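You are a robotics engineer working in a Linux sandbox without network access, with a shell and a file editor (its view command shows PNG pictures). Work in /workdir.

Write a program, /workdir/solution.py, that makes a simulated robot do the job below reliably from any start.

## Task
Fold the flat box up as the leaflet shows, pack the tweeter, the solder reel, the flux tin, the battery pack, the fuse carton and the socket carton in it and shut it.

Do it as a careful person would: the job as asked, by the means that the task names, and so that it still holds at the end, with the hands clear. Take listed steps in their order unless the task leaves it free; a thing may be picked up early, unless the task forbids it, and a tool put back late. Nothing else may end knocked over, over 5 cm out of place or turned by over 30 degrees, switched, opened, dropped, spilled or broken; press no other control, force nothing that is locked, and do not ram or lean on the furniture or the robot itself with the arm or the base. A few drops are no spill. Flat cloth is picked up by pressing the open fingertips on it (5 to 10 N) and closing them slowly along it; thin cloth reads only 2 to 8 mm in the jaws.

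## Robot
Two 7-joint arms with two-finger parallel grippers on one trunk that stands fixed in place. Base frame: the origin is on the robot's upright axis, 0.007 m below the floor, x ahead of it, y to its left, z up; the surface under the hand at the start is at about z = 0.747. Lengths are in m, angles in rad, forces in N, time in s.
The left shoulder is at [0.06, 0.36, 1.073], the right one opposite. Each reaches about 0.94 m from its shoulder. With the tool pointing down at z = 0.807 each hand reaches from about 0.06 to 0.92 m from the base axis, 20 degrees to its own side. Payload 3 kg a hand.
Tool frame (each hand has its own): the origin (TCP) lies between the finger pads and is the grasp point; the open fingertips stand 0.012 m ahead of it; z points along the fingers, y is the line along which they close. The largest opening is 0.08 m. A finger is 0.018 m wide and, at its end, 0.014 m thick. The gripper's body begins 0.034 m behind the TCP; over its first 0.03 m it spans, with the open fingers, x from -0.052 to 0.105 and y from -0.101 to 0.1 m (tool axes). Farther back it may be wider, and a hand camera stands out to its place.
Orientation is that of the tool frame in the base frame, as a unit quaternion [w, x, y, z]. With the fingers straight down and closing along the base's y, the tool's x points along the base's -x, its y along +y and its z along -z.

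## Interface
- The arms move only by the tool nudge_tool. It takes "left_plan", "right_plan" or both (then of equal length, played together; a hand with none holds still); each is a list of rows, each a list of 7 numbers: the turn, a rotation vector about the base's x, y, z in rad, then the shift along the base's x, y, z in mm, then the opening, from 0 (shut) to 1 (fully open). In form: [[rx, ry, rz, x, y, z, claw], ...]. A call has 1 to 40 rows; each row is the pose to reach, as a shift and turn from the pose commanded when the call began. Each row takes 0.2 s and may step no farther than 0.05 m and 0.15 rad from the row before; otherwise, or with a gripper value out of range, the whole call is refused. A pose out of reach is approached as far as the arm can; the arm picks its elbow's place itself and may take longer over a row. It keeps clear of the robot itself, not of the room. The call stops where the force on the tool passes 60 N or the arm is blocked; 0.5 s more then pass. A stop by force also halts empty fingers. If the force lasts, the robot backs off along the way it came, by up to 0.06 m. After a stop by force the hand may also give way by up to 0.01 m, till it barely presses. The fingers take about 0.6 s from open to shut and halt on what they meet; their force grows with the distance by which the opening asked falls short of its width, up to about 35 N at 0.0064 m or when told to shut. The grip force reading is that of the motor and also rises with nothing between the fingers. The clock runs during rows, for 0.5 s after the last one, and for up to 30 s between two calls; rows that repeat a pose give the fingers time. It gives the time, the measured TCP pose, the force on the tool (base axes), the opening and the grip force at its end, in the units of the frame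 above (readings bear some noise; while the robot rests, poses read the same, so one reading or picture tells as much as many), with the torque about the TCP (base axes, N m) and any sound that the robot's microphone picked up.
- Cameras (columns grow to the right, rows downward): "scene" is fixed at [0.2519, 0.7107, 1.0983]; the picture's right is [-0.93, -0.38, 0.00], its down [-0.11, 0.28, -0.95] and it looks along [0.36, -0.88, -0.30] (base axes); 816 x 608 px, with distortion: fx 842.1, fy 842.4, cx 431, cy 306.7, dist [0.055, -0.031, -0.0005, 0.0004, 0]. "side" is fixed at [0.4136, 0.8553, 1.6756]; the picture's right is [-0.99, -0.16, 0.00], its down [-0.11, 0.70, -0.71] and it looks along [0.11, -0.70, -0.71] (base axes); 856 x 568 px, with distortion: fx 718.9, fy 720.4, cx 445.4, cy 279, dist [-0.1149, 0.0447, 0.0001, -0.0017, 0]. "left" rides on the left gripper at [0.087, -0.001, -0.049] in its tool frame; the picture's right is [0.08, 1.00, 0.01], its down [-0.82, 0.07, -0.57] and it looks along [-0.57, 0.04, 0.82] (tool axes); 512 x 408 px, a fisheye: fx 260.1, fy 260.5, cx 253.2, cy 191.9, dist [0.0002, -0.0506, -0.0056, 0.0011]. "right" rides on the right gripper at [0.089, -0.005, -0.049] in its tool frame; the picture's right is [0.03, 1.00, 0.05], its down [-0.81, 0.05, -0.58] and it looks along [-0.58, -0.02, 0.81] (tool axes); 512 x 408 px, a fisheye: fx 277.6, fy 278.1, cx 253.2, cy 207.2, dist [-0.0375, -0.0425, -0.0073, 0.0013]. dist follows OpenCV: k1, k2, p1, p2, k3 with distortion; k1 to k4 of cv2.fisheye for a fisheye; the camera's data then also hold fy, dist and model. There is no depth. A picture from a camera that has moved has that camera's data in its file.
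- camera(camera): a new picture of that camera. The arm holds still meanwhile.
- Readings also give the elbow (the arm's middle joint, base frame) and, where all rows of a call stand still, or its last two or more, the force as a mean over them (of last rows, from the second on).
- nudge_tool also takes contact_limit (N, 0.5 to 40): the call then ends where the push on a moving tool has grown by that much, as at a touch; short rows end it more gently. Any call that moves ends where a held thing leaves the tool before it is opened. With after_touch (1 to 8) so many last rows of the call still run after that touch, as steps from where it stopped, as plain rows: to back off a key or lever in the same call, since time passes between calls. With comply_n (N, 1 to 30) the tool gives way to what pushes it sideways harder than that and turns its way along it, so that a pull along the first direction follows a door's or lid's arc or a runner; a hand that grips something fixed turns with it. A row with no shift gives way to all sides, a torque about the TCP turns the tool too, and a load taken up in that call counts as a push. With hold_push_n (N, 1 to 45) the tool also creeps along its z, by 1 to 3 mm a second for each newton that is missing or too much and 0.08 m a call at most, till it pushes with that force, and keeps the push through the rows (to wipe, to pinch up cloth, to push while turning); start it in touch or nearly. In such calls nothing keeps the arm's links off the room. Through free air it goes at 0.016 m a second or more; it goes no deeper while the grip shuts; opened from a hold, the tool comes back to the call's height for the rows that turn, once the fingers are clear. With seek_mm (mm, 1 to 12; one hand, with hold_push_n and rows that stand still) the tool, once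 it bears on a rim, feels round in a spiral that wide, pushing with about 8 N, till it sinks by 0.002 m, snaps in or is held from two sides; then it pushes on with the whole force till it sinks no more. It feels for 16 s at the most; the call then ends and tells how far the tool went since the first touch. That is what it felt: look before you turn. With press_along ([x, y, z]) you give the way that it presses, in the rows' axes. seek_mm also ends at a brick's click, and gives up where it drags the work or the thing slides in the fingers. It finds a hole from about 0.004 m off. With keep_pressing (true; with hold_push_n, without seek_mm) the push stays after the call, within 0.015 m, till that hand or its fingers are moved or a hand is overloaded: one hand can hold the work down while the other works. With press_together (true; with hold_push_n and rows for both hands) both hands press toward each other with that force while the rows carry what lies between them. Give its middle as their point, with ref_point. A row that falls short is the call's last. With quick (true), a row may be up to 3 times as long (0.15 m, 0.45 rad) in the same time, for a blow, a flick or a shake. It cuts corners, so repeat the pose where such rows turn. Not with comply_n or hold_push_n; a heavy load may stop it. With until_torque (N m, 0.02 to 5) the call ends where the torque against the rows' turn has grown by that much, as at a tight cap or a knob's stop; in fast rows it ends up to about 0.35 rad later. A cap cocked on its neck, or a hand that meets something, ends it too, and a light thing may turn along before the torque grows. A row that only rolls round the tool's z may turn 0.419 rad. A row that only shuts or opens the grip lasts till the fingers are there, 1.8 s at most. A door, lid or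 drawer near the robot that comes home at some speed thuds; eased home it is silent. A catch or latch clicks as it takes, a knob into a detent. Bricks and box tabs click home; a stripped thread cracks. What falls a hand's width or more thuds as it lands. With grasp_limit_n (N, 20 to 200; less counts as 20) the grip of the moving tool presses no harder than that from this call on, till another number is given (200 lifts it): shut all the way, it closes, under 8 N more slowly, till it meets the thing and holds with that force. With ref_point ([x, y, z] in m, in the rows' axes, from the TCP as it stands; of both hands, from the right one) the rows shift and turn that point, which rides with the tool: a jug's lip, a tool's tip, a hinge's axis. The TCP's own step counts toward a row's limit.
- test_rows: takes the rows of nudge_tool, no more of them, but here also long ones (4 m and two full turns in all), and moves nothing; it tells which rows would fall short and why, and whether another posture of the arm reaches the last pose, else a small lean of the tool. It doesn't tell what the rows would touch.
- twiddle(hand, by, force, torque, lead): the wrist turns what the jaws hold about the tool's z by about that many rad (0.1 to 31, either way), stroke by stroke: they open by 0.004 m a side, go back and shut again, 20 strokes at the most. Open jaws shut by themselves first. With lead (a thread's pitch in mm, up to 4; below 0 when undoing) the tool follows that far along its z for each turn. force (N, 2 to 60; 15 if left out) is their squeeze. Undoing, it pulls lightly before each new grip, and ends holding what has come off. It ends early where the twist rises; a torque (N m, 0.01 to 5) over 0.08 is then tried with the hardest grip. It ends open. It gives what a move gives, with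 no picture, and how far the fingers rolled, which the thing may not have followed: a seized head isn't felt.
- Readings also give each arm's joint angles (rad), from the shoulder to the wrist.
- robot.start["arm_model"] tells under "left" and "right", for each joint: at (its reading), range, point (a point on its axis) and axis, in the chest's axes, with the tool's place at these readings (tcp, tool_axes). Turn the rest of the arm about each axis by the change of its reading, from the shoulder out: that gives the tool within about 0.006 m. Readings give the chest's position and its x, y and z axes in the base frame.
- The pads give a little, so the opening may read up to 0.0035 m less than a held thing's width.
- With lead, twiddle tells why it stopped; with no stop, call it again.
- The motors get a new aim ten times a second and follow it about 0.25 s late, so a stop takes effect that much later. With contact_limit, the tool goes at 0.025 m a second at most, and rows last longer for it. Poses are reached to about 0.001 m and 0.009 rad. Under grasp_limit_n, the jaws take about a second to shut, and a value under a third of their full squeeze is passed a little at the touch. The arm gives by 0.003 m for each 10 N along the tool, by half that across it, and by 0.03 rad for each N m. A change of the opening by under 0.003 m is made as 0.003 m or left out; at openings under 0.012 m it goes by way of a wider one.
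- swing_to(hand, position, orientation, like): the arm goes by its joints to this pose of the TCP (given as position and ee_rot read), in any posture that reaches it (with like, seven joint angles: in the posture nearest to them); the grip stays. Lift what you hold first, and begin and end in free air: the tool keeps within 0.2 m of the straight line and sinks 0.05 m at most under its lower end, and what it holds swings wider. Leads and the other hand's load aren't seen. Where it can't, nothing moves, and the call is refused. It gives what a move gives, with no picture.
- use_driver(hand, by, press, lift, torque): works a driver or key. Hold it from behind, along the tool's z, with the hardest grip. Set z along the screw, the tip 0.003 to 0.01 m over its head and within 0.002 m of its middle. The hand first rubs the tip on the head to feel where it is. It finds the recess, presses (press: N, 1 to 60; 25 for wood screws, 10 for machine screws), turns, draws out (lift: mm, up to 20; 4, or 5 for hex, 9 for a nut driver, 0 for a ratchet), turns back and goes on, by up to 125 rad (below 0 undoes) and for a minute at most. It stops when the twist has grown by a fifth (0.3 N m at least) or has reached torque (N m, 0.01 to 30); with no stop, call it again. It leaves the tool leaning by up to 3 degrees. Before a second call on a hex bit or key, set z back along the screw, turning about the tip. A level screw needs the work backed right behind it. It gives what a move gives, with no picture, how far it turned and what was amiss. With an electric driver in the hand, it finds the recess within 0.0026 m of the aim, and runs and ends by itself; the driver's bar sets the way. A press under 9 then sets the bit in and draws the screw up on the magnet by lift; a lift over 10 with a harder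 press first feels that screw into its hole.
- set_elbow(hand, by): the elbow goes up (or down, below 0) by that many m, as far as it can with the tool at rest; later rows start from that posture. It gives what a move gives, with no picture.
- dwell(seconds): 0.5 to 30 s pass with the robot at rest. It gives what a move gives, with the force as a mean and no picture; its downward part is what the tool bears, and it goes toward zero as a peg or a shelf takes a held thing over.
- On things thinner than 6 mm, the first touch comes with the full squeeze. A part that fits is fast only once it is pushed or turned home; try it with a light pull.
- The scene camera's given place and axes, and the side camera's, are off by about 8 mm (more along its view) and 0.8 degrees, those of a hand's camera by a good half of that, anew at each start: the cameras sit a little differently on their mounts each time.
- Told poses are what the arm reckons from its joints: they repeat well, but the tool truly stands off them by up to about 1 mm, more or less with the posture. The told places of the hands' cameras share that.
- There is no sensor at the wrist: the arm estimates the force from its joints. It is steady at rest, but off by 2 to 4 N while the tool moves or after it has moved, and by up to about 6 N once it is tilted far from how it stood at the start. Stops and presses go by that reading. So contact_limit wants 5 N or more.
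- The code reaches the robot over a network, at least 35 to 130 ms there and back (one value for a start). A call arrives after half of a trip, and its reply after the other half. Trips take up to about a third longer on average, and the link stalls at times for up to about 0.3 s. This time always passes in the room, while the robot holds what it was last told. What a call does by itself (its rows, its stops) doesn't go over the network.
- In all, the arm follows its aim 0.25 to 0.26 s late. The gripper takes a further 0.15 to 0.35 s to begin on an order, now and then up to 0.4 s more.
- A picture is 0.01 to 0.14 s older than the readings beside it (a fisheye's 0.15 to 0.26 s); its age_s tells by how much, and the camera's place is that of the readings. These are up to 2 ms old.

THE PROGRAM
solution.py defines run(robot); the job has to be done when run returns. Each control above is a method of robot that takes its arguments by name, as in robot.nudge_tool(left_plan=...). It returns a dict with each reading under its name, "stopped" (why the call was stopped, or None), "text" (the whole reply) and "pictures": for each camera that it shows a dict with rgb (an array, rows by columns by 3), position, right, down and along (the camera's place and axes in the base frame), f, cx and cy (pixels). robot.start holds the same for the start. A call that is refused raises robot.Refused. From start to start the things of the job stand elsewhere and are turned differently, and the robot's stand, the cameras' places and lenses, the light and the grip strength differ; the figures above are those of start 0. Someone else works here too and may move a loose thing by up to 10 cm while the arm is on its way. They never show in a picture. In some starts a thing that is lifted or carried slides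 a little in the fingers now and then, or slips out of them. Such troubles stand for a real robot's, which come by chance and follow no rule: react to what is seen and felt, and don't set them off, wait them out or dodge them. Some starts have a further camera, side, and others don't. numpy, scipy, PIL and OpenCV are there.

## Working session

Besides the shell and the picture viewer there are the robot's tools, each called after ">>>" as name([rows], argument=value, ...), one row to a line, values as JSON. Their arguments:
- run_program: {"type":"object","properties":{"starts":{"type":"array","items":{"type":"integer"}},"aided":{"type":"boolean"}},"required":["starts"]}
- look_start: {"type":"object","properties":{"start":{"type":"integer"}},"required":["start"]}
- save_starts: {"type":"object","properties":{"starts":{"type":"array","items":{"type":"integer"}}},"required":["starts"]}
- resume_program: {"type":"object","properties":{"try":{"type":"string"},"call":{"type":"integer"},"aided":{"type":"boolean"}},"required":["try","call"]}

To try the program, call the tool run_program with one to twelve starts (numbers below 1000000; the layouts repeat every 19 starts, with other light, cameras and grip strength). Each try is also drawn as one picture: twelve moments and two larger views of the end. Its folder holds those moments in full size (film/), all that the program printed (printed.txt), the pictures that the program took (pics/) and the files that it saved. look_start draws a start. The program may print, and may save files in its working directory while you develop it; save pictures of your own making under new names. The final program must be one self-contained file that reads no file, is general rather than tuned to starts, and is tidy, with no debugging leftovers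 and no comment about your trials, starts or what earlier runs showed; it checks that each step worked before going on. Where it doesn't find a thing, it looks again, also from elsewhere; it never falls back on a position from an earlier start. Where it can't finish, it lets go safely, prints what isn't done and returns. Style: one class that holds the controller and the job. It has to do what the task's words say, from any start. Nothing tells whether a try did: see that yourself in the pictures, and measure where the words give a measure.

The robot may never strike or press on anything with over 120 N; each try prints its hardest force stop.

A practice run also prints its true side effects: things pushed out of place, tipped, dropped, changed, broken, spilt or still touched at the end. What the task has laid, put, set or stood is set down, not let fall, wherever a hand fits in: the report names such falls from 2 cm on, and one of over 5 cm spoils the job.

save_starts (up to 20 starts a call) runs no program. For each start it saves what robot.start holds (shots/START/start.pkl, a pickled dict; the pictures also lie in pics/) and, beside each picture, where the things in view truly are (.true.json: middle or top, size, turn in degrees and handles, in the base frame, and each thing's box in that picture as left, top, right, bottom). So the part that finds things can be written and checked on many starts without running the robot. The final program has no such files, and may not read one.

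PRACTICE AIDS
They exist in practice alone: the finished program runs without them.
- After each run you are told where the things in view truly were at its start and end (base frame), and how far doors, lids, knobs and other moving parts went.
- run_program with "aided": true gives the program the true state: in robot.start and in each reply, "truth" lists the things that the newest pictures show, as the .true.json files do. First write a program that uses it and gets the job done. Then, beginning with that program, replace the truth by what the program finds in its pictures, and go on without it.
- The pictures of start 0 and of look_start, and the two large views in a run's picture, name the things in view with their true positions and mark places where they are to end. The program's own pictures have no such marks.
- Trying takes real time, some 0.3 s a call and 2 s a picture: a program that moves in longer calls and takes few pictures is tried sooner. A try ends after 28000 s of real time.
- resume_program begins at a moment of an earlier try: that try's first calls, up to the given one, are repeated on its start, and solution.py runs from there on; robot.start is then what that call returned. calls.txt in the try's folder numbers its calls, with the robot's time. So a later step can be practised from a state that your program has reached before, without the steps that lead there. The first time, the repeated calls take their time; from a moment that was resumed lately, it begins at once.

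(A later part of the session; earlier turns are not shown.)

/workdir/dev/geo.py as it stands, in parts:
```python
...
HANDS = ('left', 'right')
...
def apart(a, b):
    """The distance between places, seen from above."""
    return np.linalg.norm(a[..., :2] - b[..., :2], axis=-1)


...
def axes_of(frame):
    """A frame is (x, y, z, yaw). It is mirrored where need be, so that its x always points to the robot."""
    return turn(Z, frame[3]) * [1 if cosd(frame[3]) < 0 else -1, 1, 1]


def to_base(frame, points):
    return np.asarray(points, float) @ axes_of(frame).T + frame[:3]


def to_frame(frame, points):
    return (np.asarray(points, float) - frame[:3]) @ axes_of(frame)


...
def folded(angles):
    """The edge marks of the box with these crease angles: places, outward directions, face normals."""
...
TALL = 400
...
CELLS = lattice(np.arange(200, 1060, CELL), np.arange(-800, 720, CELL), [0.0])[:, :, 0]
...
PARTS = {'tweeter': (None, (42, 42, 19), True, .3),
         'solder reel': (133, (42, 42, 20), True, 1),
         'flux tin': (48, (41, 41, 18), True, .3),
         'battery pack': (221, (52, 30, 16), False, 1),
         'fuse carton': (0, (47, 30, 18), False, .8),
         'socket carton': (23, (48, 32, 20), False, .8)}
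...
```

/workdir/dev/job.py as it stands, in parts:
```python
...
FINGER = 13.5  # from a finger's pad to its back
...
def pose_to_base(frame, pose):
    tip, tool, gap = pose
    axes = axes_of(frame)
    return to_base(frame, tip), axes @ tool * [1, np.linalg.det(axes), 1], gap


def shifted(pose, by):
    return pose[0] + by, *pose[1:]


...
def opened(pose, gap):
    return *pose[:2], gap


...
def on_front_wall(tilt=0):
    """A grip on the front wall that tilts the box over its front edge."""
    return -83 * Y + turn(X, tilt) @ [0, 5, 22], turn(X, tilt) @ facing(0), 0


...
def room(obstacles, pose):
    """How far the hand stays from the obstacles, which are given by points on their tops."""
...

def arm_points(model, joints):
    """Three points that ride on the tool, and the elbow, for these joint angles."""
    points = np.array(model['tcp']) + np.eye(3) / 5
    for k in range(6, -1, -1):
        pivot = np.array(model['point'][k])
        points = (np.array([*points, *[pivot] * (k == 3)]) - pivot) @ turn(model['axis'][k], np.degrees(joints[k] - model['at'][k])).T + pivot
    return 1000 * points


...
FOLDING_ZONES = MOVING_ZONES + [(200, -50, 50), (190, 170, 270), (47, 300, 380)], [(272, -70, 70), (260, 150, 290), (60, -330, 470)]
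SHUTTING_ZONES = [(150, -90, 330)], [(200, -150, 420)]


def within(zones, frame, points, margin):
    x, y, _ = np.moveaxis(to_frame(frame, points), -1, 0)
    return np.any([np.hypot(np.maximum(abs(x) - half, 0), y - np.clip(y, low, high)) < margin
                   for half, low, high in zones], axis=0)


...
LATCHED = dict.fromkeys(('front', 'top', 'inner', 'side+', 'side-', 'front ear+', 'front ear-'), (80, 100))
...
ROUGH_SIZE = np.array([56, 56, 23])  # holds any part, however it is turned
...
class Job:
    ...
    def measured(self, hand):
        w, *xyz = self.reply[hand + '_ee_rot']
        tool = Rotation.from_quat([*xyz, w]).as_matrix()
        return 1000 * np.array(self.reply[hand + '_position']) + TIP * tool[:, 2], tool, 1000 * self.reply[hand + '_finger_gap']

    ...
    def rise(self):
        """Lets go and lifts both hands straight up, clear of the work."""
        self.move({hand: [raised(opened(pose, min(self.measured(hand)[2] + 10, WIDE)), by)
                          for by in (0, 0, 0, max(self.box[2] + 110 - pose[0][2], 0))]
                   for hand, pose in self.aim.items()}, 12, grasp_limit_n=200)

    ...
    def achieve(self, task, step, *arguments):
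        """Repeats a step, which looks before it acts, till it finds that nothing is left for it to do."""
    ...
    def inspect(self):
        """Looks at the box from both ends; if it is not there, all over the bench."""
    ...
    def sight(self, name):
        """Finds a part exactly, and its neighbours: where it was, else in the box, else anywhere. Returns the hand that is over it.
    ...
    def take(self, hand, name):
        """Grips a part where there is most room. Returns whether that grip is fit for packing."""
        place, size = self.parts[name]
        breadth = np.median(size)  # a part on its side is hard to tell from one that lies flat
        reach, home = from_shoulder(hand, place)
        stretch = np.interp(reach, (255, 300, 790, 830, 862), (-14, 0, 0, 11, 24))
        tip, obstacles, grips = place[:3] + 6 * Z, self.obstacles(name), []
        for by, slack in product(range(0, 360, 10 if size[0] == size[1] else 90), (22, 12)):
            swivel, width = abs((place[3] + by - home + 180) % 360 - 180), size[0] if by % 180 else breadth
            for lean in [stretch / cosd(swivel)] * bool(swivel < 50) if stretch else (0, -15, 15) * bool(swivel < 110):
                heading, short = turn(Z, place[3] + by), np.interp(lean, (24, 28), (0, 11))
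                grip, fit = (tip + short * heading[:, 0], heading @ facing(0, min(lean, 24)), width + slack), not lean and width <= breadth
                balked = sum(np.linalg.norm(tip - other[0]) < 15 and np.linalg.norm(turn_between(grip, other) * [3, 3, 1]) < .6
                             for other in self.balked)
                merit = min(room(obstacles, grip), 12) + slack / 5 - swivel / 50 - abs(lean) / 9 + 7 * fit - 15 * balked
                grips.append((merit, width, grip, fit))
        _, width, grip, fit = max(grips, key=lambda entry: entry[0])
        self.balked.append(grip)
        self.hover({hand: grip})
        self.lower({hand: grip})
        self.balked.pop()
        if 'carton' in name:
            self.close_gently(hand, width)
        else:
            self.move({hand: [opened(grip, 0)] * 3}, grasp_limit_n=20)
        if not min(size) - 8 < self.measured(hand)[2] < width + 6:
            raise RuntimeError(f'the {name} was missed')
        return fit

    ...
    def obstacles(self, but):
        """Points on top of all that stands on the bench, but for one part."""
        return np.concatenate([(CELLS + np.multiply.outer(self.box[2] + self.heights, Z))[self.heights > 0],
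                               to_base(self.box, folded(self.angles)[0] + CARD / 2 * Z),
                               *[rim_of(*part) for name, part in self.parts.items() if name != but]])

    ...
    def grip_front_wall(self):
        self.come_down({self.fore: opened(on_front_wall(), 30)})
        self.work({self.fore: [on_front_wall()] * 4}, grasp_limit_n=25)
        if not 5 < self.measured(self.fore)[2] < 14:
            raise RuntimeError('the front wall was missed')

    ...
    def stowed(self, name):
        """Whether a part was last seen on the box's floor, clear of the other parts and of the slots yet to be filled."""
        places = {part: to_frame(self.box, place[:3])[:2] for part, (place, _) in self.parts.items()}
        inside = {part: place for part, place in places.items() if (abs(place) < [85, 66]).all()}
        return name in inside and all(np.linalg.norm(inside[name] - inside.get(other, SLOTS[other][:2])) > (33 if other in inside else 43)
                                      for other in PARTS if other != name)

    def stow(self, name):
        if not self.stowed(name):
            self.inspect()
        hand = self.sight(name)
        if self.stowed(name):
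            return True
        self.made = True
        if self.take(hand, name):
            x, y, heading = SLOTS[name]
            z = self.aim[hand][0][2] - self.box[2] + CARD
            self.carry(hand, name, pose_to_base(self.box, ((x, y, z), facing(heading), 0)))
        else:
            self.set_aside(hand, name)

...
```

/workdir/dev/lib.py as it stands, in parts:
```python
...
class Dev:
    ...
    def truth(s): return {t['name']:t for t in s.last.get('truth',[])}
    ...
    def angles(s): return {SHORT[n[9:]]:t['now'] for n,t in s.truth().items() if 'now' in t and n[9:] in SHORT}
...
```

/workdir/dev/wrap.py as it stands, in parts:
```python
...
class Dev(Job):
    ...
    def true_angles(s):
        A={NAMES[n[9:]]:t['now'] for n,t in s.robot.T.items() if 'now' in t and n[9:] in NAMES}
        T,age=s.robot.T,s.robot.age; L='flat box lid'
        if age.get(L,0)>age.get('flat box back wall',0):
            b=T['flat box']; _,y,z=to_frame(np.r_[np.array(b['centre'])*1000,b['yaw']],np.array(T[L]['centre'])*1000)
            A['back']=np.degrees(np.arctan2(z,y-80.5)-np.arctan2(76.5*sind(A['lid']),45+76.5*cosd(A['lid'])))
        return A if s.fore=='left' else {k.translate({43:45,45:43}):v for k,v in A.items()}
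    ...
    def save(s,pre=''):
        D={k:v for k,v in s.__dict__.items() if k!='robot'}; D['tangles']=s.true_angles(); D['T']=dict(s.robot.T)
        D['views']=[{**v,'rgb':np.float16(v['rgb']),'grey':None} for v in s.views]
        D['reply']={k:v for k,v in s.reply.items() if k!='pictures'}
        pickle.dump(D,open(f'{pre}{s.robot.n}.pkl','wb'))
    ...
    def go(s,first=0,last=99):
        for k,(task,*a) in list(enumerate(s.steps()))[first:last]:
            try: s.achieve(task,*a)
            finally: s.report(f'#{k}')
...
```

```bash
cd /workdir && cat dev/build.py && cat dev/driver.py && cat dev/wrap.py | head -60 && cat dev/tside.py && cat dev/sh.sh; ls runs/165_start39915/film
```

```text
g=open('/workdir/dev/geo.py').read(); j=open('/workdir/dev/job.py').read().replace('from geo import *\n','')
open('/workdir/solution.py','w').write('"""Folds a flat mailer box as its leaflet shows, packs six parts in it and shuts it."""\n'+g.rstrip()+'\n'+j.rstrip()+'\n\n\ndef run(robot):\n    Job(robot).run()\n')
import sys; sys.path.insert(0,'/workdir/dev')
from wrap import *
def run(robot):
    j=Dev(robot)
    try:
        j.go(0,1); print(j.bench,j.station); j.go(1)
    except (RuntimeError,TimeoutError) as e: print(e)
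import sys,pickle,warnings,traceback; sys.path.insert(0,'/workdir/dev'); warnings.simplefilter('ignore')
import job
from job import *
np.set_printoptions(precision=1,suppress=True,linewidth=200)
NAMES={'front wall':'front','wall top':'top','inner wall':'inner','back wall':'back','lid':'lid','lid flap':'flap'}
for a,b in(('side','side'),('front ear','front ear'),('back ear','back ear'),('lid wing','wing')): NAMES['right '+a]=b+'+'; NAMES['left '+a]=b+'-'
SH=lambda n:''.join(w[0] for w in n.split())+(n[-1] if n[-1] in'+-' else n[1])
class Proxy:
    def __init__(s,r,n): s.r=r; s.n=n; s.start=r.start; s.Refused=r.Refused; s.T={}; s.age={}; s.eat(r.start)
    def eat(s,x):
        for t in x.get('truth',[]): s.T[t['name']]=t; s.age[t['name']]=s.n
    def __getattr__(s,k):
        def f(**a):
            x=getattr(s.r,k)(**a); s.n+=1; s.eat(x)
            if 'clock' in x:
                s.clock=x['clock']; g=sys._getframe(1)
                while g.f_code.co_name in('move','work','wait','squeeze'): g=g.f_back
                j=getattr(s,'job',None); ex=[l for l in x['text'].split('\n') if not l.startswith(('left_','right_','chest','clock','left joints','right joints','stops so far','hardest press'))]
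                if ex and k!='swing_to': print('  !',s.n,g.f_code.co_name,[e[:90] for e in ex],file=open('rep.txt','a'))
                if j is not None and j.box is not None:
                    j.reply=x; t=f'{s.n} {s.clock:.0f}s {g.f_code.co_name}:{g.f_lineno}'
                    for h in HANDS:
                        if h+'_plan' in a or np.linalg.norm(x[h+'_contact_force'])>8: t+=f" {h[0]}{to_frame(j.box,j.measured(h)[0]).round()} f{(np.array(x[h+'_contact_force'])@axes_of(j.box)).round()} g{x[h+'_finger_gap']*1000:.0f}"
                    open('joints.txt','a').write(repr((s.n,g.f_code.co_name,[x[h+'_joint angles'] for h in HANDS],[x[h+'_elbow'] for h in HANDS]))+'\n')
                    open('log.txt','a').write(' '.join((t+' '+j.truth()).replace('. ',' ').replace('.]',']').split())+'\n')
            return x
        return f
class Dev(Job):
    def __init__(s,robot,state=None,call=None):
        n=0; robot.start.setdefault('arm_model',pickle.load(open('/workdir/shots/0/start.pkl','rb'))['arm_model'])
        if state: n=int(state.split('/')[1]); D=pickle.load(open(f'/workdir/runs/{state}.pkl','rb')); fresh='left_position' in robot.start; robot.start.update({} if fresh else D['reply'])
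        super().__init__(Proxy(robot,n)); s.robot.job=s; s.shown={}
        if state:
            s.clicks=D.get('heard','').count('click'); s.__dict__.update(D); s.robot.T={**D['T'],**s.robot.T}; s.robot.clock=robot.start['clock']
            s.parts={k:(p,ROUGH_SIZE if z[0]==56 else z) for k,(p,z) in s.parts.items()}
            s.views=[{**v,'rgb':np.float32(v['rgb']),'grey':np.float32(v['rgb']).mean(2)} for v in s.views]
            if call: s.robot.n=call; s.reply=robot.start; s.aim={h:s.measured(h) for h in HANDS}
    def true_angles(s):
        A={NAMES[n[9:]]:t['now'] for n,t in s.robot.T.items() if 'now' in t and n[9:] in NAMES}
        T,age=s.robot.T,s.robot.age; L='flat box lid'
        if age.get(L,0)>age.get('flat box back wall',0):
            b=T['flat box']; _,y,z=to_frame(np.r_[np.array(b['centre'])*1000,b['yaw']],np.array(T[L]['centre'])*1000)
            A['back']=np.degrees(np.arctan2(z,y-80.5)-np.arctan2(76.5*sind(A['lid']),45+76.5*cosd(A['lid'])))
        return A if s.fore=='left' else {k.translate({43:45,45:43}):v for k,v in A.items()}
    def truth(s):
        b=s.robot.T.get('flat box')
        if not b: return ''
        return f"b{to_frame(s.box,np.array(b['centre'])*1000).round()} y{(b['yaw']-s.box[3]+180)%360-180:.0f} "+(f"t{b['tilt']} " if b['tilt'] else '')+' '.join(f'{SH(k)}={v:.0f}' for k,v in s.true_angles().items() if abs(v-s.shown.get(k,0))>1.5 and not s.shown.update({k:v}))
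    def save(s,pre=''):
        D={k:v for k,v in s.__dict__.items() if k!='robot'}; D['tangles']=s.true_angles(); D['T']=dict(s.robot.T)
        D['views']=[{**v,'rgb':np.float16(v['rgb']),'grey':None} for v in s.views]
        D['reply']={k:v for k,v in s.reply.items() if k!='pictures'}
        pickle.dump(D,open(f'{pre}{s.robot.n}.pkl','wb'))
    def work(s,ways,*a,**k):
        if not getattr(s,'split',0): return super().work(ways,*a,**k)
        for i in range(0,max(map(len,ways.values())),s.split): super().work({h:w[i:i+s.split] or w[-1:] for h,w in ways.items()},*a,**k)
    def go(s,first=0,last=99):
        for k,(task,*a) in list(enumerate(s.steps()))[first:last]:
            try: s.achieve(task,*a)
            finally: s.report(f'#{k}')
import sys; sys.path.insert(0,'/workdir/dev')
from wrap import *
def run(robot):
    j=Dev(robot)
    try: j.go(0,2); j.go(3,4); j.angles['side+']=40.; j.go(4,5)
    except (RuntimeError,TimeoutError) as e: print('FAILED',e)
    print(j.angles['side+'],j.angles['side-'])
sed -E 's/ [0-9]+s [a-z_<>]*:[0-9]*//; s/ g[78][0-9]//g; s/ (fe|be|s)[+-]=[0-9]*//g; s/ (to|in|fr)=[0-9]*//g; s/\[ /[/g'
00_0s.png
01_49s.png
02_104s.png
03_147s.png
04_232s.png
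05_357s.png
06_550s.png
07_715s.png
08_883s.png
09_1031s.png
10_1271s.png
11_1526s.png
```

```bash
cd /workdir && sed -n 114,150p solution.py; sed -n 262,283p solution.py; sed -n 455,466p solution.py
```

```text
def eye(view):
    """The camera's place and axes, corrected for how it sits on its bracket."""
    return view['at'] + view['axes'] @ view['seat'][:3], view['axes'] @ turn(view['seat'][3:])


def project(view, points):
    at, axes = eye(view)
    x, y, z = np.moveaxis((points - at) @ axes, -1, 0)
    r = np.hypot(x, y) + 1e-9
    angle = np.minimum(np.arctan2(r, z), 1.2)
    scale = angle * np.polyval([*view['dist'][::-1], 1], angle ** 2) / r
    return np.stack([x * scale * view['f'] + view['cx'], y * scale * view['fy'] + view['cy']], -1)


def sample(image, pixels):
    pixels = np.float32(pixels)
    return cv2.remap(image, pixels[..., 0], pixels[..., 1], cv2.INTER_LINEAR, borderValue=(np.nan,) * 4)


def make_view(picture, tcp, tool, gap, seat):
    """A hand camera's picture, blanked outside the lens and where the hand itself shows."""
    view = {key: picture[key] for key in ('f', 'fy', 'cx', 'cy', 'dist')}
    view.update(at=np.array(picture['position']) * 1000, seat=seat,
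                axes=Rotation.from_matrix(np.column_stack([picture[k] for k in ('right', 'down', 'along')])).as_matrix())
    rgb = cv2.GaussianBlur(np.float32(picture['rgb']), (0, 0), .7)
    clear = np.zeros(rgb.shape[:2], np.uint8)
    cv2.circle(clear, (round(view['cx']), round(view['cy'])), round(.47 * rgb.shape[1]), 1, -1)
    for s in (1, -1):
        for ys, zs in (((gap / 2 - 6, gap / 2 + 21), (-12, 20)), ((gap / 2 - 6, gap / 2 + 36), (-34, -4)), ((0, 110), (-45, -27))):
            corners = lattice([-10, 14], s * np.linspace(*ys, 4), zs).reshape(-1, 3) @ tool.T + tcp
            cv2.fillConvexPoly(clear, cv2.convexHull(np.int32(project(view, corners))), 0)
    rgb[clear == 0] = np.nan
    view.update(rgb=rgb, grey=rgb.mean(2))
    return view


TALL = 400
RING = np.array([[cosd(a), sind(a), 0] for a in range(0, 360, 15)])
CELLS = lattice(np.arange(200, 1060, CELL), np.arange(-800, 720, CELL), [0.0])[:, :, 0]

# hue (None for black), usual size, whether round, share of the height (from the top) that has the hue
PARTS = {'tweeter': (None, (42, 42, 19), True, .3),
         'solder reel': (133, (42, 42, 20), True, 1),
         'flux tin': (48, (41, 41, 18), True, .3),
         'battery pack': (221, (52, 30, 16), False, 1),
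         'fuse carton': (0, (47, 30, 18), False, .8),
         'socket carton': (23, (48, 32, 20), False, .8)}


def morph(image, operation, cells):
    return cv2.morphologyEx(np.float32(image), operation, cv2.getStructuringElement(cv2.MORPH_ELLIPSE, (cells, cells)))


def colours(view, points):
    """The colours at these points, as shares of the card's white."""
    return np.float32(sample(view['rgb'], project(view, points)) / view['white'])


    heights = np.where((bulky > 0) | (beyond > 0), TALL, 16 * ndimage.binary_opening(taken, np.ones((2, 2))))
    return wood, bench, heights


# ---------------------------------------------------------------- poses of a hand
# A pose is (the place between the fingertips, the tool's axes, the opening).

TIP, WRIST = 12, 220  # from the fingertips to the TCP and to the wrist
FINGER = 13.5  # from a finger's pad to its back
NARROW, WIDE = 22, 80
SHOULDERS = {'left': np.array([60, 360, 0]), 'right': np.array([60, -360, 0])}
ELBOW_Y = {'left': 480, 'right': -340}
```

```bash
cd /workdir && sed -n 60,100p dev/wrap.py; cat > solution.py <<'E'
import sys; sys.path.insert(0,'/workdir/dev')
from wrap import *
def run(robot):
    j=Dev(robot)
    j.go(0,1); print(j.bench,j.station)
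E
cp dev/job.py dev/job_ctx20a.py; cp dev/geo.py dev/geo_ctx20a.py
```

```text
            finally: s.report(f'#{k}')
    def inspect(s,*a,**k):
        new=not s.views
        try: return super().inspect(*a,**k)
        finally:
            if new and s.views: s.save()
    def close_up(s,hand,place):
        v=super().close_up(hand,place); s.views=[v]; s.save('c'); s.views=[]; return v
    def report(s,tag):
        A=s.true_angles(); s.__dict__.setdefault('told',{})
        print(s.robot.n,f'{s.robot.clock:.0f}s',tag,'%.2f'%agreement(s.views,s.box,s.angles),' '.join(s.truth().split()),' '.join(f'{SH(k)}={v:.0f}/{s.angles[k]:.0f}' for k,v in A.items() if abs(v-s.told.get(k,0))>2.5 and not s.told.update({k:v})),file=open('rep.txt','a'))
        s.save()
```

>>> run_program(starts=[39915], aided=true)

```text
start 39915: the program ran to its end; ended at 115 s after 83 calls; force stops 0; side effects: none; picture: runs/166_start39915/film.png
truly, at the start (base frame, m): flat box middle [0.625, -0.066, 0.749], turned -172.0 degrees; tweeter middle [0.507, 0.227, 0.757], turned -139.0 degrees; flat box inside top [0.626, -0.068, 0.75], turned -172.0 degrees; solder reel middle [0.694, -0.443, 0.758], turned 102.0 degrees; flux tin middle [0.763, 0.136, 0.756], turned -8.0 degrees; battery pack middle [0.554, -0.494, 0.756], turned 16.0 degrees; fuse carton middle [0.66, 0.265, 0.756], turned 53.0 degrees; socket carton middle [0.5, -0.303, 0.757], turned 67.0 degrees; flat box lid flap middle [0.667, -0.361, 0.749], turned to 0.0 degrees (shut 90.0, open 0.0); flat box inner wall middle [0.604, 0.088, 0.749], turned to 0.0 degrees (shut 90.0, open 0.0); flat box right lid wing middle [0.546, -0.285, 0.749], turned to 0.0 degrees (shut 90.0, open 0.0); flat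 box wall top middle [0.607, 0.063, 0.749], turned to -0.0 degrees (shut 90.0, open 0.0); flat box right front ear middle [0.493, 0.023, 0.749], turned to -0.0 degrees (shut 90.0, open 0.0); flat box front wall middle [0.611, 0.037, 0.749], turned to -0.0 degrees (shut 90.0, open 0.0); flat box lid middle [0.654, -0.267, 0.749], turned to 0.0 degrees (shut 90.0, open 0.0); flat box right back ear middle [0.522, -0.185, 0.749], turned to 0.0 degrees (shut 90.0, open 0.0)
truly, at the end (base frame, m): flat box middle [0.625, -0.066, 0.749], turned -172.0 degrees; tweeter middle [0.507, 0.227, 0.757], turned -139.0 degrees; flat box inside top [0.625, -0.067, 0.75], turned -172.0 degrees; solder reel middle [0.694, -0.443, 0.758], turned 102.0 degrees; flux tin middle [0.763, 0.136, 0.756], turned -8.0 degrees; battery pack middle [0.554, -0.494, 0.756], turned 16.0 degrees; fuse carton middle [0.66, 0.265, 0.756], turned 53.0 degrees; socket carton middle [0.5, -0.303, 0.757], turned 67.0 degrees; flat box right lid wing middle [0.546, -0.285, 0.749], turned to 0.0 degrees (shut 90.0, open 0.0); flat box right back ear middle [0.522, -0.185, 0.749], turned to -0.0 degrees (shut 90.0, open 0.0); flat box lid middle [0.654, -0.267, 0.749], turned to 0.0 degrees (shut 90.0, open 0.0); flat box lid flap middle [0.667, -0.36, 0.749], turned to 0.0 degrees (shut 90.0, open 0.0); flat box back wall middle [0.64, -0.169, 0.749], turned to -0.0 degrees (shut 90.0, open 0.0); flat box right side middle [0.507, -0.082, 0.749], turned to -0.0 degrees (shut 90.0, open 0.0); yellow jack plug middle [0.473, 0.412, 0.754], turned 163.0 degrees; flat box left lid wing middle [0.762, -0.255, 0.749], turned to 0.0 degrees (shut 90.0, open 0.0)
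truly, parts that move: flat box lid flap turns from 90 (shut) to 0 (open) degrees: 0 at the start, 0 to 0 on the way, 0 at the end; flat box inner wall turns from 90 (shut) to 0 (open) degrees: 0 at the start, 0 to 0 on the way, 0 at the end; flat box right lid wing turns from 90 (shut) to 0 (open) degrees: 0 at the start, 0 to 0 on the way, 0 at the end; flat box wall top turns from 90 (shut) to 0 (open) degrees: -0 at the start, -0 to -0 on the way, 0 at the end; flat box right front ear turns from 90 (shut) to 0 (open) degrees: -0 at the start, -0 to -0 on the way, 0 at the end; flat box front wall turns from 90 (shut) to 0 (open) degrees: -0 at the start, -0 to -0 on the way, -0 at the end; flat box lid turns from 90 (shut) to 0 (open) degrees: 0 at the start, 0 to 0 on the way, 0 at the end; flat box right back ear turns from 90 (shut) to 0 (open) degrees: 0 at the start, 0 to 0 on the way, -0 at the end
[ 458.8 -672.5  747.2  181. ] [534.5  30.  747.2 181. ]
```

```bash
cd /workdir && cat > dev/pk.py <<'E'
import sys; sys.path.insert(0,'/workdir/dev')
from wrap import *
def packing(robot,state,call,places):
    j=Dev(robot,state,call); j.views=[]; j.clicks=2
    robot=j.robot; robot.camera(camera='scene')
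    T=robot.T; b=T['flat box']
    j.box=np.r_[np.array(b['centre'][:2])*1000,j.box[2],b['yaw']%360 if j.fore=='left' else b['yaw']]
    j.angles.update({k:90. for k in LATCHED}); j.angles.update({'back':8.,'lid':5.,'wing+':52.,'wing-':52.,'flap':64.,'back ear+':90.,'back ear-':90.}); 
    print({k:round(v) for k,v in j.true_angles().items()})
    j.angles.update(j.true_angles())
    for n in PARTS:
        t=T[n]; j.heights[(apart(CELLS,j.parts[n][0])<48)&(j.heights<TALL)]=0
        j.parts[n]=(np.r_[np.array(t['centre'][:2])*1000,j.box[2],t['yaw']],j.parts[n][1])
        print(n,to_frame(j.box,np.array(t['centre'])*1000))
    print(j.box)
    return j
E
cat > solution.py <<'E'
import sys; sys.path.insert(0,'/workdir/dev')
from pk import *
def run(robot):
    j=packing(robot,'166_start39915/83',792,None)
    for h in HANDS: print(h,to_frame(j.box,j.measured(h)[0]),(axes_of(j.box).T@j.measured(h)[1]*100).round().T,j.measured(h)[2],j.reply[h+'_contact_force'])
    print(j.reply['text'])
    j.robot.camera(camera='right'); j.robot.camera(camera='left')
E
```

```text
(no output)
```

>>> resume_program(try="165_start39915", call=792, aided=true)

```text
start 39915: the program ran to its end; ended at 1430 s after 3 calls; force stops 1, the hardest at 69 N; side effects: spares lid is still touched; spares flap is still touched; sp reel is still touched; picture: runs/167_start39915/film.png
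truly, at the start (base frame, m): flat box middle [0.625, -0.066, 0.749], turned -172.0 degrees; tweeter middle [0.507, 0.227, 0.757], turned -139.0 degrees; flat box inside top [0.626, -0.068, 0.75], turned -172.0 degrees; solder reel middle [0.694, -0.443, 0.758], turned 102.0 degrees; flux tin middle [0.763, 0.136, 0.756], turned -8.0 degrees; battery pack middle [0.554, -0.494, 0.756], turned 16.0 degrees; fuse carton middle [0.66, 0.265, 0.756], turned 53.0 degrees; socket carton middle [0.5, -0.303, 0.757], turned 67.0 degrees; flat box lid flap middle [0.667, -0.361, 0.749], turned to 0.0 degrees (shut 90.0, open 0.0); flat box inner wall middle [0.604, 0.088, 0.749], turned to 0.0 degrees (shut 90.0, open 0.0); flat box right lid wing middle [0.546, -0.285, 0.749], turned to 0.0 degrees (shut 90.0, open 0.0); flat box wall top middle [0.607, 0.063, 0.749], turned to -0.0 degrees (shut 90.0, open 0.0); flat box right front ear middle [0.493, 0.023, 0.749], turned to -0.0 degrees (shut 90.0, open 0.0); flat box front wall middle [0.611, 0.037, 0.749], turned to -0.0 degrees (shut 90.0, open 0.0); flat box lid middle [0.654, -0.267, 0.749], turned to 0.0 degrees (shut 90.0, open 0.0); flat box right back ear middle [0.522, -0.185, 0.749], turned to 0.0 degrees (shut 90.0, open 0.0)
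truly, at the end (base frame, m): flat box middle [0.682, 0.256, 0.749], turned 153.0 degrees; tweeter middle [0.668, 0.22, 0.76], turned -150.0 degrees; flat box inside top [0.681, 0.255, 0.75], turned 153.0 degrees; solder reel middle [0.574, -0.001, 0.83], turned -107.0 degrees; flux tin middle [0.782, 0.188, 0.756], turned -20.0 degrees; battery pack middle [0.554, -0.494, 0.756], turned 16.0 degrees; fuse carton middle [0.725, 0.354, 0.756], turned 63.0 degrees; socket carton middle [0.636, -0.535, 0.757], turned -17.0 degrees; flat box lid flap middle [0.567, 0.031, 0.848], turned to 79.8 degrees (shut 90.0, open 0.0); flat box lid middle [0.595, 0.084, 0.792], turned to 23.1 degrees (shut 90.0, open 0.0); flat box left lid wing middle [0.687, 0.043, 0.807], turned to 58.1 degrees (shut 90.0, open 0.0); flat box right lid wing middle [0.505, 0.135, 0.805], turned to 50.6 degrees (shut 90.0, open 0.0); flat box back wall middle [0.635, 0.163, 0.751], turned to 6.9 degrees (shut 90.0, open 0.0); flat box left back ear middle [0.71, 0.154, 0.772], turned to 90.5 degrees (shut 90.0, open 0.0); flat box right back ear middle [0.583, 0.219, 0.772], turned to 91.4 degrees (shut 90.0, open 0.0); yellow jack plug middle [0.473, 0.412, 0.754], turned 163.0 degrees
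truly, parts that move: flat box lid flap turns from 90 (shut) to 0 (open) degrees: 0 at the start, 0 to 122.3 on the way, 79.8 at the end; flat box inner wall turns from 90 (shut) to 0 (open) degrees: 0 at the start, 0 to 107.9 on the way, 91.1 at the end; flat box right lid wing turns from 90 (shut) to 0 (open) degrees: 0 at the start, 0 to 96.6 on the way, 50.6 at the end; flat box wall top turns from 90 (shut) to 0 (open) degrees: -0 at the start, -0.1 to 98.9 on the way, 88 at the end; flat box right front ear turns from 90 (shut) to 0 (open) degrees: -0 at the start, -18.4 to 139.9 on the way, 89.6 at the end; flat box front wall turns from 90 (shut) to 0 (open) degrees: -0 at the start, -0 to 93.6 on the way, 89.3 at the end; flat box lid turns from 90 (shut) to 0 (open) degrees: 0 at the start, 0 to 23.1 on the way, 23.1 at the end; flat box right back ear turns from 90 (shut) to 0 (open) degrees: 0 at the start, -18.7 to 158.3 on the way, 91.4 at the end
{'flap': 74, 'inner': 0, 'wing+': 51, 'top': 0, 'front ear+': 0, 'front': 0, 'lid': 19, 'back ear+': 91, 'side+': 0, 'back': 11, 'wing-': 58, 'back ear-': 90, 'front ear-': 0, 'side-': 0}
tweeter [-3.  38.9 12.8]
solder reel [-19.6 278.5  84.8]
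flux tin [-120.    15.2    8.8]
battery pack [-226.4  726.4    8.8]
fuse carton [   6.2 -106.8    8.8]
socket carton [-318.1  725.7    9.8]
[682.  256.  747.2 153. ]
left [257.8  35.3 250.4] [[  89.   45.    0.]
 [  45.  -89.   -0.]
 [   0.    1. -100.]] 79.8 [-1.1, -0.8, -1.2]
right [-20.7 271.5  79.4] [[  99.  -10.   -0.]
 [ -10.  -99.   -1.]
 [  -0.    1. -100.]] 56.599999999999994 [-3.4, -1.7, 1.8]
clock: 1430.2
left_position: [0.4363, 0.3417, 1.0096]
left_ee_rot: [-0.002, 0.0, 1.0, -0.002]
left_contact_force: [-1.1, -0.8, -1.2]
left_torque: [0.05, -0.3, -0.18]
left_finger_gap: 0.0798
left_gripper_force: 0.2
left_joint angles: [-0.34, -0.476, 0.391, 2.69, 0.227, 0.913, -0.131]
left_elbow: [-0.0021, 0.3049, 1.3891]
right_position: [0.5772, 0.0048, 0.8386]
right_ee_rot: [0.0, 0.284, 0.959, -0.005]
right_contact_force: [-3.4, -1.7, 1.8]
right_torque: [-0.06, -0.3, -0.08]
right_finger_gap: 0.0566
right_gripper_force: 3.4
right_joint angles: [0.71, 0.579, -0.101, 1.885, 0.075, 0.689, 1.145]
right_elbow: [0.249, -0.2081, 1.293]
right joints allow a turn about the tool's z of: [1.396, -5.411]
chest position: [-0.0002, -0.0002, 1.073]
chest axes: [[1.0, 0.0001, 0.0002], [-0.0001, 1.0, 0.0002], [-0.0002, -0.0002, 1.0]]
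stops so far: 1, the hardest at 69 N
stopped in row 11 (right hand): the force on the tool passed its limit at 69 N (the readings are from after the stop); the commanded pose is now the measured one
```

```bash
cd /workdir && ls runs/167_start39915/pics | tail -8 && python - <<'E'
from PIL import Image
import glob
f=sorted(glob.glob('runs/167_start39915/pics/*.png'))[-3:]
im=Image.new('RGB',(816+512,816))
for p in f:
    q=Image.open(p).convert('RGB')
    im.paste(q,(0,0) if 'scene' in p else (816,0) if 'right' in p else (816,408))
im.save('/tmp/m1.png')
E
cp dev/sol_165.py solution.py
```

```text
858_scene.json
858_scene.png
859_right.json
859_right.png
860_left.json
860_left.png
```

View /tmp/m1.png

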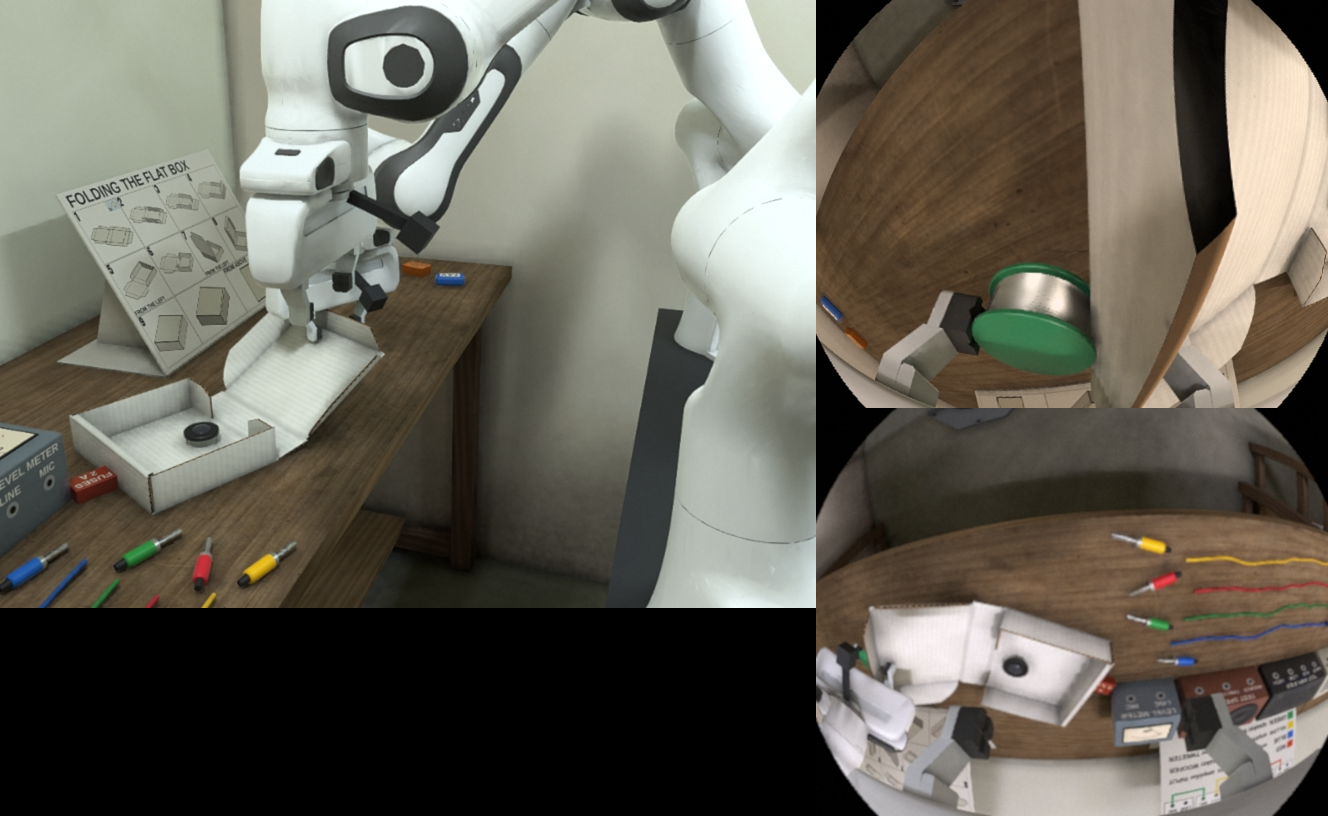

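```bash
cd /workdir && python - <<'E'
p='dev/job.py'; s=open(p).read()
def rep(a,b):
    global s
    assert s.count(a)==1,(a,s.count(a)); s=s.replace(a,b)
rep('''def arm_points(model, joints):''','''def straddles(obstacles, pose):
    """Whether the jaws would close on any of the obstacles."""
    tip, tool, gap = pose
    x, y, _ = ((obstacles[obstacles[:, 2] > tip[2] + 8] - tip) * [1, 1, 0] @ tool).T
    return np.any((abs(x) < 9) & (abs(y) < (gap + FINGER) / 2))


def arm_points(model, joints):''')
rep('''                grips.append((merit, width, grip, fit))''','''                grips.append((merit - 100 * straddles(obstacles, grip), width, grip, fit))''')
rep('''    def stow(self, name):
        if not self.stowed(name):
            self.inspect()
        hand = self.sight(name)
        if self.stowed(name):
            return True
        self.made = True
        if self.take(hand, name):''','''    def uncover(self, place):
        """Draws the box away from a place beside or under its lid, where no hand has room. Returns whether it did."""
        def clearance(frame):
            return apart(to_base(frame, edges[edges[:, 1] > 120]), place).min()

        edges = folded(self.angles)[0]
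        goal = max((np.r_[to_base(self.station, -pull * Y), self.station[3] + by] for pull, by in product((0, 80), (-20, 0, 20))), key=clearance)
        if within(OPEN_BOX, self.box, place, 1) or clearance(self.box) > min(50, clearance(goal) - 20):
            return False
        self.inspect()
        self.grip_front_wall()
        self.move({self.fore: [pose_to_base(frame, on_front_wall()) for frame in np.linspace(self.box, goal, 9)]}, 10, contact_limit=20)
        self.box = goal
        self.rise()
        return True

    def stow(self, name):
        if name not in self.parts:
            self.uncover(to_base(self.box, 280 * Y))
        if not self.stowed(name):
            self.inspect()
        hand = self.sight(name)
        if self.stowed(name):
            return True
        self.made = True
        if self.uncover(self.parts[name][0][:3]):
            return False
        if self.take(hand, name):''')
rep('''SHUTTING_ZONES = [(150, -90, 330)], [(200, -150, 420)]
''','''SHUTTING_ZONES = [(150, -90, 330)], [(200, -150, 420)]
OPEN_BOX = [(85, -80, 270)]  # where a part lies on the card
''')
open(p,'w').write(s)
E
sed -n '/def grip_front_wall/,/def fold_ear/p' dev/job.py; sed -n '/^def fit_silhouette/,/^def find_rim/p' solution.py
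cat >> dev/pk.py <<'E'

def where(j,n):
    t=j.robot.T[n]; return to_frame(j.box,np.array(t['centre'])*1000).round(),t.get('tilt')
def note(j,*a): print(j.robot.n,*a); print(j.robot.n,*a,file=open('rep.txt','a'))
class Dropper(Dev):
    """practice only: lets the part go in mid-carry at a given y of the box frame"""
    drops={}
    def carry(s,hand,name,goal):
        s.cut=s.drops.pop(name,None) if to_frame(s.box,s.aim[hand][0])[1]>s.drops.get(name,0)+10 and s.clicks and abs(to_frame(s.box,goal[0])[:2]).max()<70 else None
        try: return super().carry(hand,name,goal)
        finally: s.cut=None
    def move(s,ways,*a,**k):
        if getattr(s,'cut',None) is not None and len(ways)==1:
            (h,w),=ways.items()
            if len(w)>3:
                i=next(i for i,p in enumerate(w) if to_frame(s.box,p[0])[1]<s.cut); s.cut=None
                i=max(0,i-2)
                super().move({h:w[:i]+[opened(p,70) for p in w[i:i+4]]},*a,grasp_limit_n=200,**k)
                note(s,'DROP at',to_frame(s.box,s.aim[h][0]).round())
                raise RuntimeError('left the tool')
        return super().move(ways,*a,**k)
    def uncover(s,place):
        p=to_frame(s.box,place).round(); r=super().uncover(place)
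        if r: note(s,'uncovered',p,'->',to_frame(s.box,place).round())
        return r
    def take(s,hand,name):
        if s.clicks: note(s,'take',name,to_frame(s.box,s.parts[name][0][:3]).round()[:2],'true',*where(s,name),s.truth()[:24])
        return super().take(hand,name)
E
sed -i 's/    j=Dev(robot,state,call)/    j=Dropper(robot,state,call)/; /print(n,to_frame/d' dev/pk.py
cat > dev/tdrop.py <<'E'
import sys; sys.path.insert(0,'/workdir/dev')
from pk import *
def run(robot):
    j=packing(robot,'166_start39915/83',792,None)
    j.angles.update({k:90. for k in LATCHED}); j.angles.update(back=8.,lid=5.,flap=64.)
    j.aim['right']=opened(j.aim['right'],0)
    j.move({'right':[shifted(j.aim['right'],axes_of(j.box)@[0,25,-70])]},10); j.rise()
    j.loose=(); n='solder reel'
    j.parts[n]=np.r_[j.aim['right'][0][:2],j.box[2],180],ROUGH_SIZE
    j.parts['solder reel']=j.parts[n]
    j.achieve('slide',j.slide_box); note(j,'slid',j.box,*where(j,n))
    try:
        j.achieve('pack',j.stow,n); note(j,'done',n,*where(j,n))
        for n,y in (('battery pack',215),):
            j.drops={n:y}
            j.achieve('pack',j.stow,n); note(j,'done',n,*where(j,n))
    except TimeoutError as e: print('FAILED',e)
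E
cp dev/tdrop.py solution.py
```

```text
    def grip_front_wall(self):
        self.come_down({self.fore: opened(on_front_wall(), 30)})
        self.work({self.fore: [on_front_wall()] * 4}, grasp_limit_n=25)
        if not 5 < self.measured(self.fore)[2] < 14:
            raise RuntimeError('the front wall was missed')

    def fold_ear(self, name, top):
def fit_silhouette(hull, slant, size, disc):
    """Fits a disc or a block of about this size, seen at a slant, to an outline: misfit, middle, yaw and scale."""
    angles, yaws = np.arange(0, 360, 6), np.arange(90, 270, 2)[:, None]
    ways = np.column_stack([cosd(angles), sind(angles)])
    extent = (hull @ ways.T).max(0)
    middle = 2 * extent @ ways / len(ways)
    extent = extent - ways @ middle - size[2] / 2 * abs(ways @ slant)
    radius = size[0] / 2 if disc else 2
    models = radius + (size[0] / 2 - radius) * abs(cosd(angles - yaws)) + (size[1] / 2 - radius) * abs(sind(angles - yaws))
    scales = np.clip(models @ extent / (models ** 2).sum(1), .88, 1.14)
    misfits = np.sqrt(np.mean((extent - scales[:, None] * models) ** 2, axis=1))
    best = misfits.argmin()
    return misfits[best], middle, yaws[best, 0], scales[best]


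def patches(like, dark):
    """The strength of each peak and the patch round it. Dark ones are cut at several levels, and rid of narrow shadows."""
    peaks, count = ndimage.label((like == ndimage.maximum_filter(like, 41)) & (like > (.3 if dark else .15)))
    for number, cut in product(range(1, count + 1), (.5, .65, .8) if dark else (.3,)):
        peak = like[peaks == number][0]
        labels = ndimage.label(cv2.morphologyEx(np.uint8(like > cut * peak), cv2.MORPH_CLOSE, np.ones((5, 5))))[0]
        patch = labels == labels[peaks == number][0]
        labels, pieces = ndimage.label(morph(ndimage.binary_fill_holes(patch), cv2.MORPH_OPEN, 33) if dark else patch)
        yield from ((peak, labels == piece + 1) for piece in range(pieces))


def bare_discs(view, near, span):
    """The places of plain grey discs with a rim all round: the metal bottoms of parts that lie upside down."""
    top = np.nan_to_num(colours(view, lattice(*[np.arange(-span, span)] * 2, [0])[:, :, 0] + near))
    circles = cv2.HoughCircles(np.uint8(255 * top[..., 2].clip(0, 1)), cv2.HOUGH_GRADIENT_ALT, 1, 20, None, 200, .8, 14, 23)
    for y, x, radius in [] if circles is None else circles[0]:
        place = near + [x - span, y - span, 0]
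        core, inside, outside = colours(view, place + np.multiply.outer([11, radius - 2.5, radius + 2.5], RING))
        if core.std() < .05 and core.mean() > .45 and np.percentile(abs(outside / inside - 1).max(1), 15) > .06:
            yield place[:2]


def fit_part(view, name, near, wood, others, span):
    """The frame and the size, as it lies, of a part that shows near this place and not at the others' places; or None."""
    hue, (length, width, height), disc, share = PARTS[name]
    faces = [((length, width, height), disc, share), ((length, height * (share if disc else 1), width), False, 1 - disc * .7),
             ((width, height, length), False, 1 - disc * .7)]
    middle = near[:3] + height / 2 * Z
    top = colours(view, lattice(*[np.arange(-span, span)] * 2, [0])[:, :, 0] + middle)
    like = cv2.GaussianBlur(likeness(top, hue, wood), (0, 0), .8)
    whole = cv2.erode(np.uint8(np.isfinite(top[..., 0])), None, iterations=2, borderValue=0)
    fits = [(0, place, 180, np.array(faces[0][0], float)) for place in bare_discs(view, near[:3] + height * Z, span) if share < .5]
    for peak, patch in patches(cv2.morphologyEx(like, cv2.MORPH_TOPHAT, np.ones((61, 61))), hue is None):
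        hull = cv2.convexHull(np.argwhere(patch))[:, 0] - span + middle[:2]
        slant = (hull.mean(0) - view['at'][:2]) / (view['at'][2] - middle[2])
        for k, (size, round_face, shown) in enumerate(faces):
            misfit, place, yaw, scale = fit_silhouette(hull, slant * shown, size, round_face)
            place -= slant * (size[2] * (1 - shown / 2) - height / 2) * (not disc or round_face)
            if misfit < 2.5 and whole[patch].all():
                fits.append((misfit + .4 * (k > 0) - 2 * peak, place, yaw, scale * np.maximum(size, height)))
    for _, place, yaw, size in sorted(fits, key=lambda fit: fit[0] + apart(fit[1], near) / 100):
        if all(apart(place, other) > 22 for other in others):
            return np.r_[place, near[2], yaw], size


def find_rim(tops, through, heading, offsets, turns, half):
```

>>> resume_program(try="165_start39915", call=792, aided=true)

```text
start 39915: the program crashed; ended at 1518 s after 54 calls; force stops 1, the hardest at 69 N; side effects: none; picture: runs/168_start39915/film.png
truly, at the start (base frame, m): flat box middle [0.625, -0.066, 0.749], turned -172.0 degrees; tweeter middle [0.507, 0.227, 0.757], turned -139.0 degrees; flat box inside top [0.626, -0.068, 0.75], turned -172.0 degrees; solder reel middle [0.694, -0.443, 0.758], turned 102.0 degrees; flux tin middle [0.763, 0.136, 0.756], turned -8.0 degrees; battery pack middle [0.554, -0.494, 0.756], turned 16.0 degrees; fuse carton middle [0.66, 0.265, 0.756], turned 53.0 degrees; socket carton middle [0.5, -0.303, 0.757], turned 67.0 degrees; flat box lid flap middle [0.667, -0.361, 0.749], turned to 0.0 degrees (shut 90.0, open 0.0); flat box inner wall middle [0.604, 0.088, 0.749], turned to 0.0 degrees (shut 90.0, open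 0.0); flat box right lid wing middle [0.546, -0.285, 0.749], turned to 0.0 degrees (shut 90.0, open 0.0); flat box wall top middle [0.607, 0.063, 0.749], turned to -0.0 degrees (shut 90.0, open 0.0); flat box right front ear middle [0.493, 0.023, 0.749], turned to -0.0 degrees (shut 90.0, open 0.0); flat box front wall middle [0.611, 0.037, 0.749], turned to -0.0 degrees (shut 90.0, open 0.0); flat box lid middle [0.654, -0.267, 0.749], turned to 0.0 degrees (shut 90.0, open 0.0); flat box right back ear middle [0.522, -0.185, 0.749], turned to 0.0 degrees (shut 90.0, open 0.0)
truly, at the end (base frame, m): 
truly, parts that move: flat box lid flap turns from 90 (shut) to 0 (open) degrees: 0 at the start, 0 to 92.7 on the way, 92.7 at the end; flat box inner wall turns from 90 (shut) to 0 (open) degrees: 0 at the start, 0 to 0 on the way, 0 at the end; flat box right lid wing turns from 90 (shut) to 0 (open) degrees: 0 at the start, 0 to 50.6 on the way, 50.6 at the end; flat box wall top turns from 90 (shut) to 0 (open) degrees: -0 at the start, -0 to -0 on the way, -0 at the end; flat box right front ear turns from 90 (shut) to 0 (open) degrees: -0 at the start, -0 to -0 on the way, -0 at the end; flat box front wall turns from 90 (shut) to 0 (open) degrees: -0 at the start, -0 to -0 on the way, -0 at the end; flat box lid turns from 90 (shut) to 0 (open) degrees: 0 at the start, 0 to 18.8 on the way, 1.6 at the end; flat box right back ear turns from 90 (shut) to 0 (open) degrees: 0 at the start, 0 to 91.4 on the way, 91.4 at the end
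{'flap': 74, 'inner': 0, 'wing+': 51, 'top': 0, 'front ear+': 0, 'front': 0, 'lid': 19, 'back ear+': 91, 'side+': 0, 'back': 11, 'wing-': 58, 'back ear-': 90, 'front ear-': 0, 'side-': 0}
[682.  256.  747.2 153. ]
Setback in slide: stopped in row 5 (left hand): the force on the tool changed by as much as was asked; the commanded pose now lies on the row's line, as far along as the tool got
Setback in slide: stopped in row 5 (left hand): the force on the tool changed by as much as was asked; the commanded pose now lies on the row's line, as far along as the tool got
Setback in slide: stopped in row 4 (left hand): the force on the tool changed by as much as was asked; the commanded pose now lies on the row's line, as far along as the tool got
Setback in slide: stopped in row 6 (left hand): the force on the tool changed by as much as was asked; the commanded pose now lies on the row's line, as far along as the tool got
Setback in slide: stopped in row 5 (left hand): the force on the tool changed by as much as was asked; the commanded pose now lies on the row's line, as far along as the tool got
Setback in slide: stopped in row 5 (left hand): the force on the tool changed by as much as was asked; the commanded pose now lies on the row's line, as far along as the tool got
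Setback in slide: stopped in row 5 (left hand): the force on the tool changed by as much as was asked; the commanded pose now lies on the row's line, as far along as the tool got
Traceback (most recent call last):
  File "solution.py", line 11, in run
    j.achieve('slide',j.slide_box); note(j,'slid',j.box,*where(j,n))
    ~~~~~~~~~^^^^^^^^^^^^^^^^^^^^^
  File "/workdir/dev/job.py", line 322, in achieve
    raise TimeoutError(task)
TimeoutError: slide
```

```bash
cd /workdir && python - <<'E'
p='dev/tdrop.py'; s=open(p).read()
s=s.replace("""    j.move({'right':[shifted(j.aim['right'],axes_of(j.box)@[0,25,-70])]},10); j.rise()
""","""    d=np.array([-20,-150,0.])
    j.move({'right':[shifted(j.aim['right'],d),shifted(j.aim['right'],d+axes_of(j.box)@[0,25,-70])]},10); j.rise(); j.box[:3]+=d
""")
open(p,'w').write(s)
E
cp dev/tdrop.py solution.py
```

```text
(no output)
```

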